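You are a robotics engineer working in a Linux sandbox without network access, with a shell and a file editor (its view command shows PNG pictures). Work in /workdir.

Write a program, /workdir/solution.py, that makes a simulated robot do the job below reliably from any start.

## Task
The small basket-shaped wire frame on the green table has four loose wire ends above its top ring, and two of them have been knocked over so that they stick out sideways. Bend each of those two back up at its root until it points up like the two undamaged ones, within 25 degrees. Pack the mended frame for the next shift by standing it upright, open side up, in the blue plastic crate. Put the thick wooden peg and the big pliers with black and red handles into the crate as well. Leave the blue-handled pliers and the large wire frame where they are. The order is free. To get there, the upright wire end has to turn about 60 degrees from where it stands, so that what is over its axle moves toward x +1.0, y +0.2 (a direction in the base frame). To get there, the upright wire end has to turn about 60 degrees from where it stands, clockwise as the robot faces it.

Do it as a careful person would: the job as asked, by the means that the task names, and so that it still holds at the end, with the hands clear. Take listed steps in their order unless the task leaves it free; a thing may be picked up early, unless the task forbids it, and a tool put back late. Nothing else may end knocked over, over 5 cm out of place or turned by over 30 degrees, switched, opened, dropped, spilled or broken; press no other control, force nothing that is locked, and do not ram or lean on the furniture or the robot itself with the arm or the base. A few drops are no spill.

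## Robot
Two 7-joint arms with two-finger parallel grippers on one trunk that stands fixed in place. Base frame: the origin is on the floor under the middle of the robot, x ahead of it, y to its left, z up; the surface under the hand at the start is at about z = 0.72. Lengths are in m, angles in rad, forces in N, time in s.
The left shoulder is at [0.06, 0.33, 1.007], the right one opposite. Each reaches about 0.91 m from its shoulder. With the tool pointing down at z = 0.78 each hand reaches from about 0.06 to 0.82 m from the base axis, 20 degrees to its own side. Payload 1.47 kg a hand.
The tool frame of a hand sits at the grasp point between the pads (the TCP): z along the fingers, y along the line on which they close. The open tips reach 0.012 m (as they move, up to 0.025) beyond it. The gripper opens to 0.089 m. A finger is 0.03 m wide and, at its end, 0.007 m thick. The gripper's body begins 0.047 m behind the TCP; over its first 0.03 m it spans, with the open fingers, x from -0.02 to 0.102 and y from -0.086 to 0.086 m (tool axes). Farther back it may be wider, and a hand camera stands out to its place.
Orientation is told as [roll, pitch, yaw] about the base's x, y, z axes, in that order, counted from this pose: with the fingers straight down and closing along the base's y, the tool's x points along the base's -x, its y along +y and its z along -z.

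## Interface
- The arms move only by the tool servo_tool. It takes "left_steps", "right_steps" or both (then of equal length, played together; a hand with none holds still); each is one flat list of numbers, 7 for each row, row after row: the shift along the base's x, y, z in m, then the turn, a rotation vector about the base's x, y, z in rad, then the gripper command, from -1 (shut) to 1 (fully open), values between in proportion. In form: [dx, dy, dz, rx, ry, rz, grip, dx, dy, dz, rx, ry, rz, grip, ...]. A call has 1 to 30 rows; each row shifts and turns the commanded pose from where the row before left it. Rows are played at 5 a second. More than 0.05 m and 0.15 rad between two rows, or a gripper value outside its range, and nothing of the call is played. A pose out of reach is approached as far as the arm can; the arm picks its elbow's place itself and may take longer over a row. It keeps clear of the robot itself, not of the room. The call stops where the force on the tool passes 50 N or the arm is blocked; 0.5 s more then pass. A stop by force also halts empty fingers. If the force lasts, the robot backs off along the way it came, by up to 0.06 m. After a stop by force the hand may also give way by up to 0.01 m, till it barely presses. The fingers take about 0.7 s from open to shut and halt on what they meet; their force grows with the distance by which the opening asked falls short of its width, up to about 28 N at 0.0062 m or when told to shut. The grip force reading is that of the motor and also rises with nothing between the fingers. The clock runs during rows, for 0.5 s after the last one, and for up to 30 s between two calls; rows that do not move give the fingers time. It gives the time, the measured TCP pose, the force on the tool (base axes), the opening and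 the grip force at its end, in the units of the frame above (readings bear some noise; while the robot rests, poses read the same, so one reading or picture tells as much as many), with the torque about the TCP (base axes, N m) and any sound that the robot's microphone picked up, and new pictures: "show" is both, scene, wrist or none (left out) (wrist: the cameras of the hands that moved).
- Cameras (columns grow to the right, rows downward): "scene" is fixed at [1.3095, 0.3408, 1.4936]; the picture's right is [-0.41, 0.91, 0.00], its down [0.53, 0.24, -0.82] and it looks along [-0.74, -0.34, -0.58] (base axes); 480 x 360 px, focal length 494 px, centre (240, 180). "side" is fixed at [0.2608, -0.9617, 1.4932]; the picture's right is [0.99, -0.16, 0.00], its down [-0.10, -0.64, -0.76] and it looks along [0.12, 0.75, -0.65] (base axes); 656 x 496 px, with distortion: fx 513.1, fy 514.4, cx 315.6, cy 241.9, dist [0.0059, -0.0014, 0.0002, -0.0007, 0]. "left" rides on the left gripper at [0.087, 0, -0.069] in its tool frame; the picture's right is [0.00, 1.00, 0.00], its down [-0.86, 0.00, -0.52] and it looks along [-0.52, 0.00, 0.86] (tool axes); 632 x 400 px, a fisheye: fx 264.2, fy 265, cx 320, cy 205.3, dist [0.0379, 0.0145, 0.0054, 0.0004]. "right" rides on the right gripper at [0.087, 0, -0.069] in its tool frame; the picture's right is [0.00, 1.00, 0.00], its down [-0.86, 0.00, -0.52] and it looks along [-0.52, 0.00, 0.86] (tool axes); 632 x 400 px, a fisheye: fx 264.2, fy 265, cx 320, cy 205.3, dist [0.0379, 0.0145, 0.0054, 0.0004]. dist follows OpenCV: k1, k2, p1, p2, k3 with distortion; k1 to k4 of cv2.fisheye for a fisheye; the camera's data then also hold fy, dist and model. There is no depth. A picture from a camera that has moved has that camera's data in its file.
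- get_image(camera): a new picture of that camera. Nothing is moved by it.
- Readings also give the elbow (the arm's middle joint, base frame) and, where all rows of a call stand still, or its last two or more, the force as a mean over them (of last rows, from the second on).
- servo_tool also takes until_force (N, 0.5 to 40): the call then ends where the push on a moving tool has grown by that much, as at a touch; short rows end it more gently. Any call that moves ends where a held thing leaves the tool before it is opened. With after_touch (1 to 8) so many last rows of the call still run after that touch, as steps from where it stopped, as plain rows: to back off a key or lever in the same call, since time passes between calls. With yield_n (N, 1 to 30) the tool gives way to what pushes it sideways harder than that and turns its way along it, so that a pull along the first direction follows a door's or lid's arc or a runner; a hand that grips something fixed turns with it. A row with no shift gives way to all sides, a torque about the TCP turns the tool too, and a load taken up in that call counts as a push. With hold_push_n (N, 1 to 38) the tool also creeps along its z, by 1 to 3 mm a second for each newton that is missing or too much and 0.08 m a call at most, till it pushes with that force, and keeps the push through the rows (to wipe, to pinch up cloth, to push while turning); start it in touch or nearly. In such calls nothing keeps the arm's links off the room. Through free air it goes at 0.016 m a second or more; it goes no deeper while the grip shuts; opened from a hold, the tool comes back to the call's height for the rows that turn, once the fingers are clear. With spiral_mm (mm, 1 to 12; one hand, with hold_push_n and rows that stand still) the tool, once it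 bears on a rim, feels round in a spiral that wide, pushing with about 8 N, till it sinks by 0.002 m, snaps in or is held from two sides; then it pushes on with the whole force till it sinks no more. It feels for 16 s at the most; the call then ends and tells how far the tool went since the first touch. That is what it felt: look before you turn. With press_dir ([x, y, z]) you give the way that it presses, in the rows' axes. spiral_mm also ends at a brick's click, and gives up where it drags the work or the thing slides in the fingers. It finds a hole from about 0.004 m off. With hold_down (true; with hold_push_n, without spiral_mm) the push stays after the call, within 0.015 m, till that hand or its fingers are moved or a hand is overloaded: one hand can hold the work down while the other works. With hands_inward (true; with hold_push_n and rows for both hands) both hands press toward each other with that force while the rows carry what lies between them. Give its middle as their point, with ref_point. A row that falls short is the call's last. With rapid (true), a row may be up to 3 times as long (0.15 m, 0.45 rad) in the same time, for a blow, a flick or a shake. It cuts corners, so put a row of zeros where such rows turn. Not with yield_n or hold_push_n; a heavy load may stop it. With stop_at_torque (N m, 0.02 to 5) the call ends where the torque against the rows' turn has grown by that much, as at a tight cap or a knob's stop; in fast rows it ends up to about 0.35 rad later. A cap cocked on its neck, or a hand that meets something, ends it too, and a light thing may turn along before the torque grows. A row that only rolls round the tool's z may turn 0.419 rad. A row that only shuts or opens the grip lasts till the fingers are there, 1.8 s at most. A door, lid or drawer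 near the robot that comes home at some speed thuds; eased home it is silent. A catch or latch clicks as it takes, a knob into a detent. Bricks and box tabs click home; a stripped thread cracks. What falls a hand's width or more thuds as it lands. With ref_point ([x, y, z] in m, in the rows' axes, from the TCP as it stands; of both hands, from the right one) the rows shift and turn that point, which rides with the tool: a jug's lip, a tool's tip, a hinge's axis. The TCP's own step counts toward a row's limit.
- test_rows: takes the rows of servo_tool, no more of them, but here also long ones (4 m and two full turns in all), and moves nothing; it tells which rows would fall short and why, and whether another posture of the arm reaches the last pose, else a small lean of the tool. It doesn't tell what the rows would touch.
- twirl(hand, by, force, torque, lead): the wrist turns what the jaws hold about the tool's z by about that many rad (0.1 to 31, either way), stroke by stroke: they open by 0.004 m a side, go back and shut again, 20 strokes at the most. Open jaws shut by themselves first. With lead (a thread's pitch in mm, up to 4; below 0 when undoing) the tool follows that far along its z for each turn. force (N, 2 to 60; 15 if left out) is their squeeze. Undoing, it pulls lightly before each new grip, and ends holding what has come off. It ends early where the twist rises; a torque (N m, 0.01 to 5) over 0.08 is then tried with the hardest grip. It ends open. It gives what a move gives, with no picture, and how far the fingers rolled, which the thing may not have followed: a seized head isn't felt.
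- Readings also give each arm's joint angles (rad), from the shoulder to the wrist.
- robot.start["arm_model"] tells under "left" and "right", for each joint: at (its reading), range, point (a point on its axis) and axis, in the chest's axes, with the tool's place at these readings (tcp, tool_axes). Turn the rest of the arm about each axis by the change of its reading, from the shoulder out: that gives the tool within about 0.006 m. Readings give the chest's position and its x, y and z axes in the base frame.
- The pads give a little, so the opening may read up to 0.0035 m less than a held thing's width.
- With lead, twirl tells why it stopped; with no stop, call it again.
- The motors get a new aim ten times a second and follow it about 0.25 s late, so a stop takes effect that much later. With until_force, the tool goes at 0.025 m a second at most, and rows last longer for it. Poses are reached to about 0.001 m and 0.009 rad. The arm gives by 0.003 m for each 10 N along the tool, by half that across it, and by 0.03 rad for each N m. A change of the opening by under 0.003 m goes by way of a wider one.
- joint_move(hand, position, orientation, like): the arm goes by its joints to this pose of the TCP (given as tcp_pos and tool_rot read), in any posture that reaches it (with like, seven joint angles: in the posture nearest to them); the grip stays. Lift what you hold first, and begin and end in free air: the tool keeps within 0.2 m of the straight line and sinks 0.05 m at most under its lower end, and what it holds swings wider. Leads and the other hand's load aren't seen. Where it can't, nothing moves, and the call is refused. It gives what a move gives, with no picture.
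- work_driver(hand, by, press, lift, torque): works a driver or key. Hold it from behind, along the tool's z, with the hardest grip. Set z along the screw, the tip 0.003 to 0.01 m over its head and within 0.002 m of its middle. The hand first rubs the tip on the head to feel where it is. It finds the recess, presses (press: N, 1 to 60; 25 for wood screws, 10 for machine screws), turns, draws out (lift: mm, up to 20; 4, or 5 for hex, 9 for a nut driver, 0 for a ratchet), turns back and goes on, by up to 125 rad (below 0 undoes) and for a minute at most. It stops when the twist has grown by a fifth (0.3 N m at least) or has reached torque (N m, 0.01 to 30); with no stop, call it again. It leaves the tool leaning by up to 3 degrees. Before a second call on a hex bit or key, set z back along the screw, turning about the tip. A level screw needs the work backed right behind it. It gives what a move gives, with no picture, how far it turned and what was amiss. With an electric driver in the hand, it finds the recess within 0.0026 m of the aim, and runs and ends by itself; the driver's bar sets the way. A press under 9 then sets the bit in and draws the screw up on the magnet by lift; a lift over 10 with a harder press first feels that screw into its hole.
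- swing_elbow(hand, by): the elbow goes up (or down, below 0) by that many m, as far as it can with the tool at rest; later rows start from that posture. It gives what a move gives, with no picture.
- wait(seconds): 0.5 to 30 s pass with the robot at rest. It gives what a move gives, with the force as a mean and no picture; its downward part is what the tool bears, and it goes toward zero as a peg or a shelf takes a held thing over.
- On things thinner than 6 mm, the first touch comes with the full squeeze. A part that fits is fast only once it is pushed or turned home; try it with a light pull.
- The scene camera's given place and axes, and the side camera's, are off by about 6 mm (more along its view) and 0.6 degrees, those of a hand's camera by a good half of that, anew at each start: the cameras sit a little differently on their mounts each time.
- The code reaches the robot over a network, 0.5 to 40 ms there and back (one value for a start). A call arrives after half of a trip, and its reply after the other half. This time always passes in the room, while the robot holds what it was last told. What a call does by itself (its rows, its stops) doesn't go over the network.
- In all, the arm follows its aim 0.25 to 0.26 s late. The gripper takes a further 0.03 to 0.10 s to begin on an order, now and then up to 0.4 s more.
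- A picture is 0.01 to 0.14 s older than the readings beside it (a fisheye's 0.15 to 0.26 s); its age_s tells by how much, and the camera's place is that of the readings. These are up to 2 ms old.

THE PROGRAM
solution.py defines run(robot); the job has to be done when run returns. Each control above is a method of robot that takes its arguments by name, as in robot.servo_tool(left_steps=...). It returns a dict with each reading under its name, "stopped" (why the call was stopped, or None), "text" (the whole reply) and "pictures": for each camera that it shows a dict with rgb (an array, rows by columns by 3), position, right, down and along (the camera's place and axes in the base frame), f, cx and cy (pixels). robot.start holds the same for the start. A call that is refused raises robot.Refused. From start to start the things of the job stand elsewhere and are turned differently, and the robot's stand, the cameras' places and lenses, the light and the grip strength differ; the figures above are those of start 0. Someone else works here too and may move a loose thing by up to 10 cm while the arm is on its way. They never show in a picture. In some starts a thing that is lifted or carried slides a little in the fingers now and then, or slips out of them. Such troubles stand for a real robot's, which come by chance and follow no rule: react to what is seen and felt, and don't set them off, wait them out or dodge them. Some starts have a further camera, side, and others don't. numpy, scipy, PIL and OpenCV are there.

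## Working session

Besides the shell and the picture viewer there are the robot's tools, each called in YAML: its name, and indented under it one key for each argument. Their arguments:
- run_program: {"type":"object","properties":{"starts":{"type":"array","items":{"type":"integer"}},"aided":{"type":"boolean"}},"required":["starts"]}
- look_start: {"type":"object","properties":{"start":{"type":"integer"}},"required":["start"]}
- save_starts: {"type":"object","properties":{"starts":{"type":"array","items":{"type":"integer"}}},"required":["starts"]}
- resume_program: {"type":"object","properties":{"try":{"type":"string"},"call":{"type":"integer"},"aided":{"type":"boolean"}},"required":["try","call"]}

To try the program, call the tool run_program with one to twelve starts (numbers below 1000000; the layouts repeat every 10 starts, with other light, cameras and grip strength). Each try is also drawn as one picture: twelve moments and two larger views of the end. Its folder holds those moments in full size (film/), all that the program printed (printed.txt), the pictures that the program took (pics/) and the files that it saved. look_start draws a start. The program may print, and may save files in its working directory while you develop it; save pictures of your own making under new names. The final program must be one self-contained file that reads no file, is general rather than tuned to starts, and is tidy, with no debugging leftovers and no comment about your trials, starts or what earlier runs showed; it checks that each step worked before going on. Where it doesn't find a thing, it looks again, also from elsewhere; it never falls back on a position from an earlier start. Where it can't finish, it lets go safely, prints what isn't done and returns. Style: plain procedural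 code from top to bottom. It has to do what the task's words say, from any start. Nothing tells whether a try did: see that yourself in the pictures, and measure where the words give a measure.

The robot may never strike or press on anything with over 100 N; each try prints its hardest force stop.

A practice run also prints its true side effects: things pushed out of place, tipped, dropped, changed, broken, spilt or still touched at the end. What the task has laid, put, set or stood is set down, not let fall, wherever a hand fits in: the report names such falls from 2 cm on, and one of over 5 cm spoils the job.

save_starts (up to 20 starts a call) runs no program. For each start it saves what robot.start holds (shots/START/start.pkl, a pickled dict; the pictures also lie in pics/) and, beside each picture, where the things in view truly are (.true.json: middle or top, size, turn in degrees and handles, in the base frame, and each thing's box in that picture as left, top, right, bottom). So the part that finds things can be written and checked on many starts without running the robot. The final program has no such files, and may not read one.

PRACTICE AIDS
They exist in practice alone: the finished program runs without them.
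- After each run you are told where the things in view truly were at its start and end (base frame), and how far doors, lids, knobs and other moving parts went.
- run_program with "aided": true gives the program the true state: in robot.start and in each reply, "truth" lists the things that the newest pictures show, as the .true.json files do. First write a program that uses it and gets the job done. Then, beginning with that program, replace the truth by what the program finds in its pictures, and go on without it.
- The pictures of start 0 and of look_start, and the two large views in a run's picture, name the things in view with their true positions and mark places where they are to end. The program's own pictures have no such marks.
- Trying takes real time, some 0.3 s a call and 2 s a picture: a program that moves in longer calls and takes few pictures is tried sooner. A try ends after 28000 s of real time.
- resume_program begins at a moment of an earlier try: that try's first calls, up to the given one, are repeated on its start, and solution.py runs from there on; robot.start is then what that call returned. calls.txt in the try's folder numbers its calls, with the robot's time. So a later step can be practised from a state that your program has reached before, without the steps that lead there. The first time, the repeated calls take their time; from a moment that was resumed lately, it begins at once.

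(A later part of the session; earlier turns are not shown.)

run_program:
  starts: [65,70,71,73,75,76,77,78]

```text
start 65: the program ran to its end; ended at 484 s after 278 calls; force stops 0; side effects: none; picture: runs/036_start65/film.png
truly, at the start (base frame, m): small started wire frame middle [0.66, -0.125, 0.77], turned 164.0 degrees; crate top [0.711, 0.233, 0.733], turned 173.0 degrees; thick wooden mandrel middle [0.415, -0.231, 0.78], turned -4.0 degrees; combination pliers middle [0.394, -0.612, 0.728], turned -94.0 degrees; small blue pliers middle [0.419, 0.0, 0.727], turned -85.0 degrees; pliers handle middle [0.443, 0.012, 0.726], turned to 6.0 degrees (shut 0.0, open 32.0)
truly, at the end (base frame, m): small started wire frame middle [0.78, 0.224, 0.784], turned -154.0 degrees; crate top [0.712, 0.233, 0.733], turned 173.0 degrees; thick wooden mandrel middle [0.584, 0.285, 0.793], turned 139.0 degrees; combination pliers middle [0.671, 0.243, 0.742], turned 83.0 degrees; raised wire end middle [0.58, -0.517, 0.966], turned to -0.0 degrees (shut 0.0, open 178.0); raised wire end middle middle [0.595, -0.508, 0.977], turned to 0.0 degrees (shut 0.0, open 178.0); raised wire end tip middle [0.614, -0.493, 0.987], turned to -0.0 degrees (shut 0.0, open 178.0); steel parts dish middle [0.43, 0.68, 0.741], turned 180.0 degrees
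truly, parts that move: pliers handle turns from 0 (shut) to 32 (open) degrees: 6 at the start, 0 to 6 on the way, 0 at the end; raised wire end middle turns from 0 (shut) to 178 (open) degrees: 0 at the start, 0 to 0 on the way, 0 at the end; raised wire end tip turns from 0 (shut) to 178 (open) degrees: -0 at the start, -0 to -0 on the way, -0 at the end; pliers handle turns from 0 (shut) to 32 (open) degrees: 1 at the start, 1 to 1 on the way, 1 at the end; pliers handle turns from 0 (shut) to 32 (open) degrees: 6 at the start, 6 to 6 on the way, 6 at the end; raised wire end turns from 0 (shut) to 178 (open) degrees: -0 at the start, -0 to -0 on the way, -0 at the end; short hooked wire end middle turns from 0 (shut) to 178 (open) degrees: 0 at the start, 0 to 0 on the way, 0 at the end; upright wire end tip turns from 0 (shut) to 178 (open) degrees: -0 at the start, -0 to -0 on the way, -0 at the end

start 70: the program ran to its end; ended at 599 s after 380 calls; force stops 0; side effects: none; picture: runs/036_start70/film.png
truly, at the start (base frame, m): small started wire frame middle [0.64, -0.05, 0.77], turned 180.0 degrees; crate top [0.681, 0.259, 0.733], turned 180.0 degrees; thick wooden mandrel middle [0.37, -0.233, 0.78], turned 87.0 degrees; combination pliers middle [0.423, -0.469, 0.728], turned -98.0 degrees
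truly, at the end (base frame, m): small started wire frame middle [0.754, 0.261, 0.784], turned -59.0 degrees; crate top [0.681, 0.259, 0.733], turned 180.0 degrees; thick wooden mandrel middle [0.547, 0.23, 0.793], turned 42.0 degrees; combination pliers middle [0.63, 0.27, 0.742], turned 87.0 degrees; raised wire end middle [0.58, -0.517, 0.966], turned to -0.0 degrees (shut 0.0, open 178.0); raised wire end middle middle [0.595, -0.508, 0.977], turned to 0.0 degrees (shut 0.0, open 178.0); raised wire end tip middle [0.614, -0.493, 0.987], turned to -0.0 degrees (shut 0.0, open 178.0); steel parts dish middle [0.43, 0.68, 0.741], turned 180.0 degrees
truly, parts that move: pliers handle turns from 0 (shut) to 32 (open) degrees: 1 at the start, 0 to 6.2 on the way, 0 at the end; pliers handle turns from 0 (shut) to 32 (open) degrees: 6 at the start, 6 to 6 on the way, 6 at the end; pliers handle turns from 0 (shut) to 32 (open) degrees: 1 at the start, 1 to 1 on the way, 1 at the end; raised wire end turns from 0 (shut) to 178 (open) degrees: -0 at the start, -0 to -0 on the way, -0 at the end; raised wire end middle turns from 0 (shut) to 178 (open) degrees: 0 at the start, 0 to 0 on the way, 0 at the end; raised wire end tip turns from 0 (shut) to 178 (open) degrees: -0 at the start, -0 to -0 on the way, -0 at the end; short hooked wire end middle turns from 0 (shut) to 178 (open) degrees: 0 at the start, 0 to 0 on the way, 0 at the end; upright wire end tip turns from 0 (shut) to 178 (open) degrees: -0 at the start, -0 to 0.1 on the way, 0.1 at the end
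Trouble: the pliers slipped out of the fingers
Trouble: the pliers slipped out of the fingers
Trouble: the pliers slipped out of the fingers
Trouble: the peg slipped out of the fingers
Trouble: the picture no longer shows the peg in place

start 71: the program ran to its end; ended at 543 s after 327 calls; force stops 0; side effects: none; picture: runs/036_start71/film.png
truly, at the start (base frame, m): small started wire frame middle [0.64, 0.05, 0.77], turned 180.0 degrees; crate top [0.681, 0.359, 0.733], turned 180.0 degrees; thick wooden mandrel middle [0.737, -0.137, 0.78], turned -18.0 degrees; combination pliers middle [0.397, -0.518, 0.728], turned 86.0 degrees
truly, at the end (base frame, m): small started wire frame middle [0.754, 0.36, 0.784], turned -58.0 degrees; crate top [0.681, 0.359, 0.733], turned 180.0 degrees; thick wooden mandrel middle [0.549, 0.325, 0.793], turned 12.0 degrees; combination pliers middle [0.631, 0.371, 0.742], turned 92.0 degrees; raised wire end middle [0.58, -0.417, 0.966], turned to -0.0 degrees (shut 0.0, open 178.0); raised wire end middle middle [0.595, -0.408, 0.977], turned to 0.0 degrees (shut 0.0, open 178.0); raised wire end tip middle [0.614, -0.393, 0.987], turned to -0.0 degrees (shut 0.0, open 178.0); long cut length of wire middle [0.37, 0.445, 0.721]; middle cut length of wire middle [0.439, 0.43, 0.721]
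truly, parts that move: pliers handle turns from 0 (shut) to 32 (open) degrees: 1 at the start, -0 to 6 on the way, 0 at the end; pliers handle turns from 0 (shut) to 32 (open) degrees: 1 at the start, 1 to 1 on the way, 1 at the end; pliers handle turns from 0 (shut) to 32 (open) degrees: 6 at the start, 6 to 6 on the way, 6 at the end; raised wire end middle turns from 0 (shut) to 178 (open) degrees: 0 at the start, 0 to 0 on the way, 0 at the end; raised wire end tip turns from 0 (shut) to 178 (open) degrees: -0 at the start, -0 to -0 on the way, -0 at the end; upright wire end tip turns from 0 (shut) to 178 (open) degrees: -0 at the start, -0 to -0 on the way, -0 at the end; upright wire end middle turns from 0 (shut) to 178 (open) degrees: 0 at the start, -0.9 to 0 on the way, -0.9 at the end; upright wire end tip turns from 0 (shut) to 178 (open) degrees: -0 at the start, -0 to -0 on the way, -0 at the end
Trouble: the picture does not show the pliers between the fingers

start 73: the program ran to its end; ended at 472 s after 290 calls; force stops 0; side effects: none; picture: runs/036_start73/film.png
truly, at the start (base frame, m): small started wire frame middle [0.54, 0.0, 0.77], turned 180.0 degrees; crate top [0.581, 0.309, 0.733], turned 180.0 degrees; thick wooden mandrel middle [0.574, -0.229, 0.78], turned 136.0 degrees; combination pliers middle [0.298, -0.547, 0.728], turned -63.0 degrees; raised wire end tip middle [0.514, -0.443, 0.987], turned to -0.0 degrees (shut 0.0, open 178.0); pliers handle middle [0.343, 0.062, 0.726], turned to 6.0 degrees (shut 0.0, open 32.0); small blue pliers middle [0.319, 0.05, 0.727], turned -85.0 degrees; raised wire end middle middle [0.495, -0.458, 0.977], turned to 0.0 degrees (shut 0.0, open 178.0); raised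 wire end middle [0.48, -0.467, 0.966], turned to -0.0 degrees (shut 0.0, open 178.0); plastic crate middle [0.581, 0.308, 0.806], turned 180.0 degrees
truly, at the end (base frame, m): small started wire frame middle [0.65, 0.31, 0.784], turned -148.0 degrees; crate top [0.581, 0.309, 0.733], turned 180.0 degrees; thick wooden mandrel middle [0.449, 0.28, 0.793], turned 16.0 degrees; combination pliers middle [0.508, 0.294, 0.741], turned -90.0 degrees; raised wire end middle [0.48, -0.467, 0.966], turned to -0.0 degrees (shut 0.0, open 178.0); raised wire end middle middle [0.495, -0.458, 0.977], turned to 0.0 degrees (shut 0.0, open 178.0); raised wire end tip middle [0.514, -0.443, 0.987], turned to -0.0 degrees (shut 0.0, open 178.0); straight wire end tip middle [0.493, -0.348, 0.869], turned to -0.0 degrees (shut 0.0, open 178.0); upright wire end tip middle [0.586, 0.372, 0.9], turned to 0.0 degrees (shut 0.0, open 178.0); short hooked wire end middle middle [0.682, -0.51, 0.988], turned to 0.0 degrees (shut 0.0, open 178.0); short hooked wire end tip middle [0.693, -0.511, 0.997], turned to -0.0 degrees (shut 0.0, open 178.0); large wire frame middle [0.606, -0.516, 0.87], turned 180.0 degrees; wire S-hook middle [0.41, 0.62, 0.722], turned -55.0 degrees; steel parts dish middle [0.33, 0.73, 0.741], turned 180.0 degrees; long cut length of wire middle [0.27, 0.395, 0.721]; middle cut length of wire middle [0.339, 0.38, 0.721]
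truly, parts that move: raised wire end tip turns from 0 (shut) to 178 (open) degrees: -0 at the start, -0 to -0 on the way, -0 at the end; pliers handle turns from 0 (shut) to 32 (open) degrees: 6 at the start, 0 to 6 on the way, -0 at the end; raised wire end middle turns from 0 (shut) to 178 (open) degrees: 0 at the start, 0 to 0 on the way, 0 at the end; raised wire end turns from 0 (shut) to 178 (open) degrees: -0 at the start, -0 to -0 on the way, -0 at the end; pliers handle turns from 0 (shut) to 32 (open) degrees: 1 at the start, 1 to 1 on the way, 1 at the end; pliers handle turns from 0 (shut) to 32 (open) degrees: 6 at the start, 6 to 6 on the way, 6 at the end; short hooked wire end middle turns from 0 (shut) to 178 (open) degrees: 0 at the start, 0 to 0 on the way, 0 at the end; short hooked wire end tip turns from 0 (shut) to 178 (open) degrees: -0 at the start, -0 to -0 on the way, -0 at the end

start 75: the program ran to its end; ended at 459 s after 271 calls; force stops 0; side effects: none; picture: runs/036_start75/film.png
truly, at the start (base frame, m): small started wire frame middle [0.66, -0.125, 0.77], turned 164.0 degrees; crate top [0.711, 0.233, 0.733], turned 173.0 degrees; thick wooden mandrel middle [0.415, -0.231, 0.78], turned -4.0 degrees; combination pliers middle [0.394, -0.612, 0.728], turned -94.0 degrees
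truly, at the end (base frame, m): small started wire frame middle [0.785, 0.236, 0.784], turned -155.0 degrees; crate top [0.712, 0.233, 0.733], turned 173.0 degrees; thick wooden mandrel middle [0.575, 0.206, 0.793], turned 139.0 degrees; combination pliers middle [0.65, 0.233, 0.742], turned -97.0 degrees; raised wire end middle [0.58, -0.517, 0.966], turned to -0.0 degrees (shut 0.0, open 178.0); raised wire end middle middle [0.595, -0.508, 0.977], turned to 0.0 degrees (shut 0.0, open 178.0); raised wire end tip middle [0.614, -0.493, 0.987], turned to -0.0 degrees (shut 0.0, open 178.0); steel parts dish middle [0.43, 0.68, 0.741], turned 180.0 degrees
truly, parts that move: pliers handle turns from 0 (shut) to 32 (open) degrees: 1 at the start, -0 to 6 on the way, -0 at the end; pliers handle turns from 0 (shut) to 32 (open) degrees: 6 at the start, 6 to 6 on the way, 6 at the end; pliers handle turns from 0 (shut) to 32 (open) degrees: 1 at the start, 1 to 1 on the way, 1 at the end; raised wire end turns from 0 (shut) to 178 (open) degrees: -0 at the start, -0 to -0 on the way, -0 at the end; raised wire end middle turns from 0 (shut) to 178 (open) degrees: 0 at the start, 0 to 0 on the way, 0 at the end; raised wire end tip turns from 0 (shut) to 178 (open) degrees: -0 at the start, -0 to -0 on the way, -0 at the end; short hooked wire end middle turns from 0 (shut) to 178 (open) degrees: 0 at the start, 0 to 0 on the way, 0 at the end; upright wire end turns from 0 (shut) to 178 (open) degrees: -60 at the start, -60 to 2.1 on the way, 2.1 at the end

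start 76: the program ran to its end; ended at 397 s after 263 calls; force stops 0; side effects: none; picture: runs/036_start76/film.png
truly, at the start (base frame, m): small started wire frame middle [0.54, 0.05, 0.77], turned 180.0 degrees; crate top [0.581, 0.359, 0.733], turned 180.0 degrees; thick wooden mandrel middle [0.571, -0.105, 0.78], turned 142.0 degrees; combination pliers middle [0.315, -0.305, 0.728], turned -89.0 degrees; raised wire end tip middle [0.514, -0.393, 0.987], turned to -0.0 degrees (shut 0.0, open 178.0); raised wire end middle middle [0.495, -0.408, 0.977], turned to 0.0 degrees (shut 0.0, open 178.0); pliers handle middle [0.343, 0.112, 0.726], turned to 6.0 degrees (shut 0.0, open 32.0)
truly, at the end (base frame, m): small started wire frame middle [0.654, 0.353, 0.784], turned -150.0 degrees; crate top [0.582, 0.359, 0.733], turned 180.0 degrees; thick wooden mandrel middle [0.45, 0.326, 0.793], turned -128.0 degrees; combination pliers middle [0.51, 0.355, 0.741], turned -89.0 degrees; raised wire end middle [0.48, -0.417, 0.966], turned to -0.0 degrees (shut 0.0, open 178.0); raised wire end middle middle [0.495, -0.408, 0.977], turned to 0.0 degrees (shut 0.0, open 178.0); raised wire end tip middle [0.514, -0.393, 0.987], turned to -0.0 degrees (shut 0.0, open 178.0); upright wire end tip middle [0.592, 0.416, 0.9], turned to 0.2 degrees (shut 0.0, open 178.0); straight wire end tip middle [0.493, -0.298, 0.869], turned to -0.0 degrees (shut 0.0, open 178.0); upright wire end middle middle [0.593, 0.415, 0.868], turned to 0.3 degrees (shut 0.0, open 178.0); straight wire end middle middle [0.499, -0.304, 0.86], turned to -0.0 degrees (shut 0.0, open 178.0); short hooked wire end middle middle [0.682, -0.46, 0.988], turned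 to 0.0 degrees (shut 0.0, open 178.0); long cut length of wire middle [0.27, 0.445, 0.721]; middle cut length of wire middle [0.339, 0.43, 0.721]; short hooked wire end tip middle [0.693, -0.461, 0.997], turned to -0.0 degrees (shut 0.0, open 178.0); large wire frame middle [0.606, -0.466, 0.87], turned 180.0 degrees
truly, parts that move: raised wire end tip turns from 0 (shut) to 178 (open) degrees: -0 at the start, -0 to -0 on the way, -0 at the end; raised wire end middle turns from 0 (shut) to 178 (open) degrees: 0 at the start, 0 to 0 on the way, 0 at the end; pliers handle turns from 0 (shut) to 32 (open) degrees: 6 at the start, -0 to 6 on the way, -0 at the end; short hooked wire end middle turns from 0 (shut) to 178 (open) degrees: 0 at the start, 0 to 0 on the way, 0 at the end; raised wire end turns from 0 (shut) to 178 (open) degrees: -0 at the start, -0 to -0 on the way, -0 at the end; short hooked wire end tip turns from 0 (shut) to 178 (open) degrees: -0 at the start, -0 to -0 on the way, -0 at the end; long hooked wire end tip turns from 0 (shut) to 178 (open) degrees: 0 at the start, 0 to 0 on the way, 0 at the end; upright wire end turns from 0 (shut) to 178 (open) degrees: -60 at the start, -60 to 1.1 on the way, 1.1 at the end
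Trouble: the pliers slipped out of the fingers
Trouble: the picture no longer shows the frame in place

start 77: the program ran to its end; ended at 566 s after 321 calls; force stops 0; side effects: none; picture: runs/036_start77/film.png
truly, at the start (base frame, m): small started wire frame middle [0.567, -0.018, 0.77], turned 172.0 degrees; crate top [0.631, 0.309, 0.733], turned 180.0 degrees; thick wooden mandrel middle [0.664, -0.195, 0.78], turned 72.0 degrees; combination pliers middle [0.346, -0.542, 0.728], turned -81.0 degrees; raised wire end tip middle [0.564, -0.443, 0.987], turned to -0.0 degrees (shut 0.0, open 178.0); raised wire end middle middle [0.545, -0.458, 0.977], turned to 0.0 degrees (shut 0.0, open 178.0); small blue pliers middle [0.369, 0.05, 0.727], turned -85.0 degrees; pliers handle middle [0.393, 0.062, 0.726], turned to 6.0 degrees (shut 0.0, open 32.0)
truly, at the end (base frame, m): small started wire frame middle [0.706, 0.313, 0.784], turned 119.0 degrees; crate top [0.631, 0.309, 0.733], turned 180.0 degrees; thick wooden mandrel middle [0.505, 0.277, 0.793], turned 132.0 degrees; combination pliers middle [0.562, 0.305, 0.741], turned -90.0 degrees; raised wire end middle [0.53, -0.467, 0.966], turned to -0.0 degrees (shut 0.0, open 178.0); raised wire end middle middle [0.545, -0.458, 0.977], turned to 0.0 degrees (shut 0.0, open 178.0); raised wire end tip middle [0.564, -0.443, 0.987], turned to -0.0 degrees (shut 0.0, open 178.0); straight wire end tip middle [0.543, -0.348, 0.869], turned to -0.0 degrees (shut 0.0, open 178.0); steel parts dish middle [0.38, 0.73, 0.741], turned 180.0 degrees; long cut length of wire middle [0.32, 0.395, 0.721]; wire S-hook middle [0.46, 0.62, 0.722], turned -55.0 degrees; middle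 cut length of wire middle [0.389, 0.38, 0.721]; short cut length of wire middle [0.354, 0.36, 0.721]
truly, parts that move: raised wire end tip turns from 0 (shut) to 178 (open) degrees: -0 at the start, -0 to -0 on the way, -0 at the end; raised wire end middle turns from 0 (shut) to 178 (open) degrees: 0 at the start, 0 to 0 on the way, 0 at the end; pliers handle turns from 0 (shut) to 32 (open) degrees: 6 at the start, -0 to 6 on the way, -0 at the end; pliers handle turns from 0 (shut) to 32 (open) degrees: 1 at the start, 1 to 1 on the way, 1 at the end; pliers handle turns from 0 (shut) to 32 (open) degrees: 6 at the start, 6 to 6 on the way, 6 at the end; raised wire end turns from 0 (shut) to 178 (open) degrees: -0 at the start, -0 to -0 on the way, -0 at the end; short hooked wire end middle turns from 0 (shut) to 178 (open) degrees: 0 at the start, 0 to 0 on the way, 0 at the end; upright wire end tip turns from 0 (shut) to 178 (open) degrees: -0 at the start, -0 to 1.3 on the way, 1.3 at the end
Trouble: the hand met something on its way to the pliers

start 78: the program ran to its end; ended at 504 s after 305 calls; force stops 0; side effects: none; picture: runs/036_start78/film.png
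truly, at the start (base frame, m): small started wire frame middle [0.54, 0.0, 0.77], turned 180.0 degrees; crate top [0.581, 0.309, 0.733], turned 180.0 degrees; thick wooden mandrel middle [0.31, -0.09, 0.78], turned 34.0 degrees; combination pliers middle [0.294, -0.616, 0.728], turned -122.0 degrees; raised wire end tip middle [0.514, -0.443, 0.987], turned to -0.0 degrees (shut 0.0, open 178.0); raised wire end middle middle [0.495, -0.458, 0.977], turned to 0.0 degrees (shut 0.0, open 178.0); pliers handle middle [0.343, 0.062, 0.726], turned to 6.0 degrees (shut 0.0, open 32.0); small blue pliers middle [0.319, 0.05, 0.727], turned -85.0 degrees
truly, at the end (base frame, m): small started wire frame middle [0.654, 0.305, 0.784], turned -147.0 degrees; crate top [0.581, 0.309, 0.733], turned 180.0 degrees; thick wooden mandrel middle [0.446, 0.277, 0.793], turned 34.0 degrees; combination pliers middle [0.512, 0.295, 0.741], turned -91.0 degrees; raised wire end middle [0.48, -0.467, 0.966], turned to -0.0 degrees (shut 0.0, open 178.0); raised wire end middle middle [0.495, -0.458, 0.977], turned to 0.0 degrees (shut 0.0, open 178.0); raised wire end tip middle [0.514, -0.443, 0.987], turned to -0.0 degrees (shut 0.0, open 178.0); straight wire end tip middle [0.493, -0.348, 0.869], turned to -0.0 degrees (shut 0.0, open 178.0); short hooked wire end middle middle [0.682, -0.51, 0.988], turned to 0.0 degrees (shut 0.0, open 178.0); upright wire end tip middle [0.589, 0.365, 0.9], turned to 0.3 degrees (shut 0.0, open 178.0); short hooked wire end tip middle [0.693, -0.511, 0.997], turned to -0.0 degrees (shut 0.0, open 178.0); large wire frame middle [0.606, -0.516, 0.87], turned 180.0 degrees; wire S-hook middle [0.41, 0.62, 0.722], turned -55.0 degrees; steel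 parts dish middle [0.33, 0.73, 0.741], turned 180.0 degrees; upright wire end middle middle [0.59, 0.364, 0.868], turned to 0.0 degrees (shut 0.0, open 178.0); long cut length of wire middle [0.27, 0.395, 0.721]
truly, parts that move: raised wire end tip turns from 0 (shut) to 178 (open) degrees: -0 at the start, -0 to -0 on the way, -0 at the end; raised wire end middle turns from 0 (shut) to 178 (open) degrees: 0 at the start, 0 to 0 on the way, 0 at the end; pliers handle turns from 0 (shut) to 32 (open) degrees: 6 at the start, 0 to 6 on the way, -0 at the end; pliers handle turns from 0 (shut) to 32 (open) degrees: 1 at the start, 1 to 1 on the way, 1 at the end; pliers handle turns from 0 (shut) to 32 (open) degrees: 6 at the start, 6 to 6 on the way, 6 at the end; raised wire end turns from 0 (shut) to 178 (open) degrees: -0 at the start, -0 to -0 on the way, -0 at the end; short hooked wire end middle turns from 0 (shut) to 178 (open) degrees: 0 at the start, 0 to 0 on the way, 0 at the end; short hooked wire end tip turns from 0 (shut) to 178 (open) degrees: -0 at the start, -0 to -0 on the way, -0 at the end
```

```bash
cd /workdir; for r in runs/036_start*; do echo -n "$r "; grep "locate frame" $r/log.txt | tail -1 | sed 's/.*leans/leans/; s/(.*//' | tr '\n' ' '; grep "find_crate.*check" $r/log.txt | sed 's/.*\] \([0-9.]*\) check.*/\1/' | tr '\n' ' '; echo; done; grep -B4 -A3 "no longer shows" runs/036_start76/log.txt | cut -c1-150; grep -B6 -A3 "no longer shows" runs/036_start70/log.txt | cut -c1-150 | grep -v first_reach
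```

```text
runs/036_start65 leans [4 2 3 5] sure 0.27  0.97 0.98 0.98 
runs/036_start70 leans [2 0 7 6] sure 0.21  0.97 0.98 0.97 
runs/036_start71 leans [ 4 -2  4  2] sure 0.18  0.99 0.99 0.98 
runs/036_start73 leans [ 4 -4  4  5] sure 0.23  0.94 0.95 0.95 
runs/036_start75 leans [4 5 2 5] sure 0.16  0.98 0.98 0.99 
runs/036_start76 leans [-3  4  5  4] sure 0.13  0.97 0.98 0.97 
runs/036_start77 leans [ 1  2 -3  5] sure 0.16  0.96 0.97 0.97 
runs/036_start78 leans [-4 -4  2  4] sure 0.21  0.98 0.98 0.97 
[153] #103 fit_rings [ 0.415 -0.147  0.726] 0.38 (0.1s)
[153] #103 confirm frame [ 0.003 -0.002] sc 0.38 (0.2s)
[154] #104 set_fingers 0.036 left w 0.0363 gf 0.1 F [1.0, -0.1, 1.5] M [0.0, 0.01, 0.01] (0.0s)
[158] #107 fit_rings [ 0.408 -0.146  0.722] 0.22 (0.1s)
[158] confirm FAILED the picture no longer shows the frame in place
[158] bend FAILED the picture no longer shows the frame in place
[162] #109 set_fingers 0.089 left w 0.0888 gf 0.1 F [0.4, 0.0, 0.0] M [-0.01, -0.01, 0.02] (0.0s)
[162] #110 first_reachable left [ 0.46 -0.15  0.98  3.12  0.    0.  ] room 0.040 spare 0.060 merit 0.050 of 117 (0.0s)
[166] #113 fit_rings [ 0.416 -0.15   0.724] 0.90 (0.1s)
[521] #320 set_fingers 0.089 left w 0.0888 gf 0.1 F [0.6, -0.6, 0.1] M [0.0, 0.03, -0.01] (0.0s)
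[525] #328 locate peg [ 0.484 -0.074  0.72 ] yaw 154 sc 0.71 lying (0.8s)
[525] #329 plan_grasp left straight [ 0.48 -0.07  0.75  2.69  0.    0.  ] room 0.025 (0.0s)
[528] confirm FAILED the picture no longer shows the peg in place
[528] pick FAILED the picture no longer shows the peg in place
[532] #337 locate peg [ 0.519 -0.094  0.72 ] yaw 0 sc 0.97 standing (0.5s)
```

```bash
cd /workdir && ./build.sh && wc -l solution.py && awk 'length>120' solution.py | head && cp solution.py bak/solution_final_b.py && python3 -c "import ast;ast.parse(open('solution.py').read())" && grep -n -i -E "truth|debug|dev|imwrite|open\(|pickle|start [0-9]|trial|run 0" solution.py | head -20; cat build.sh
```

```text
1415 solution.py
1415 solution.py
#!/bin/bash
# build.sh dev  -> with logging wrapper; build.sh -> final
cd /workdir
if [ "$1" = dev ]; then cat p1_head.py p2_see.py p3_move.py p4_job.py p5_dev.py > solution.py; else cat p1_head.py p2_see.py p3_move.py p4_job.py > solution.py; fi
python3 -c "import solution" && wc -l solution.py
```

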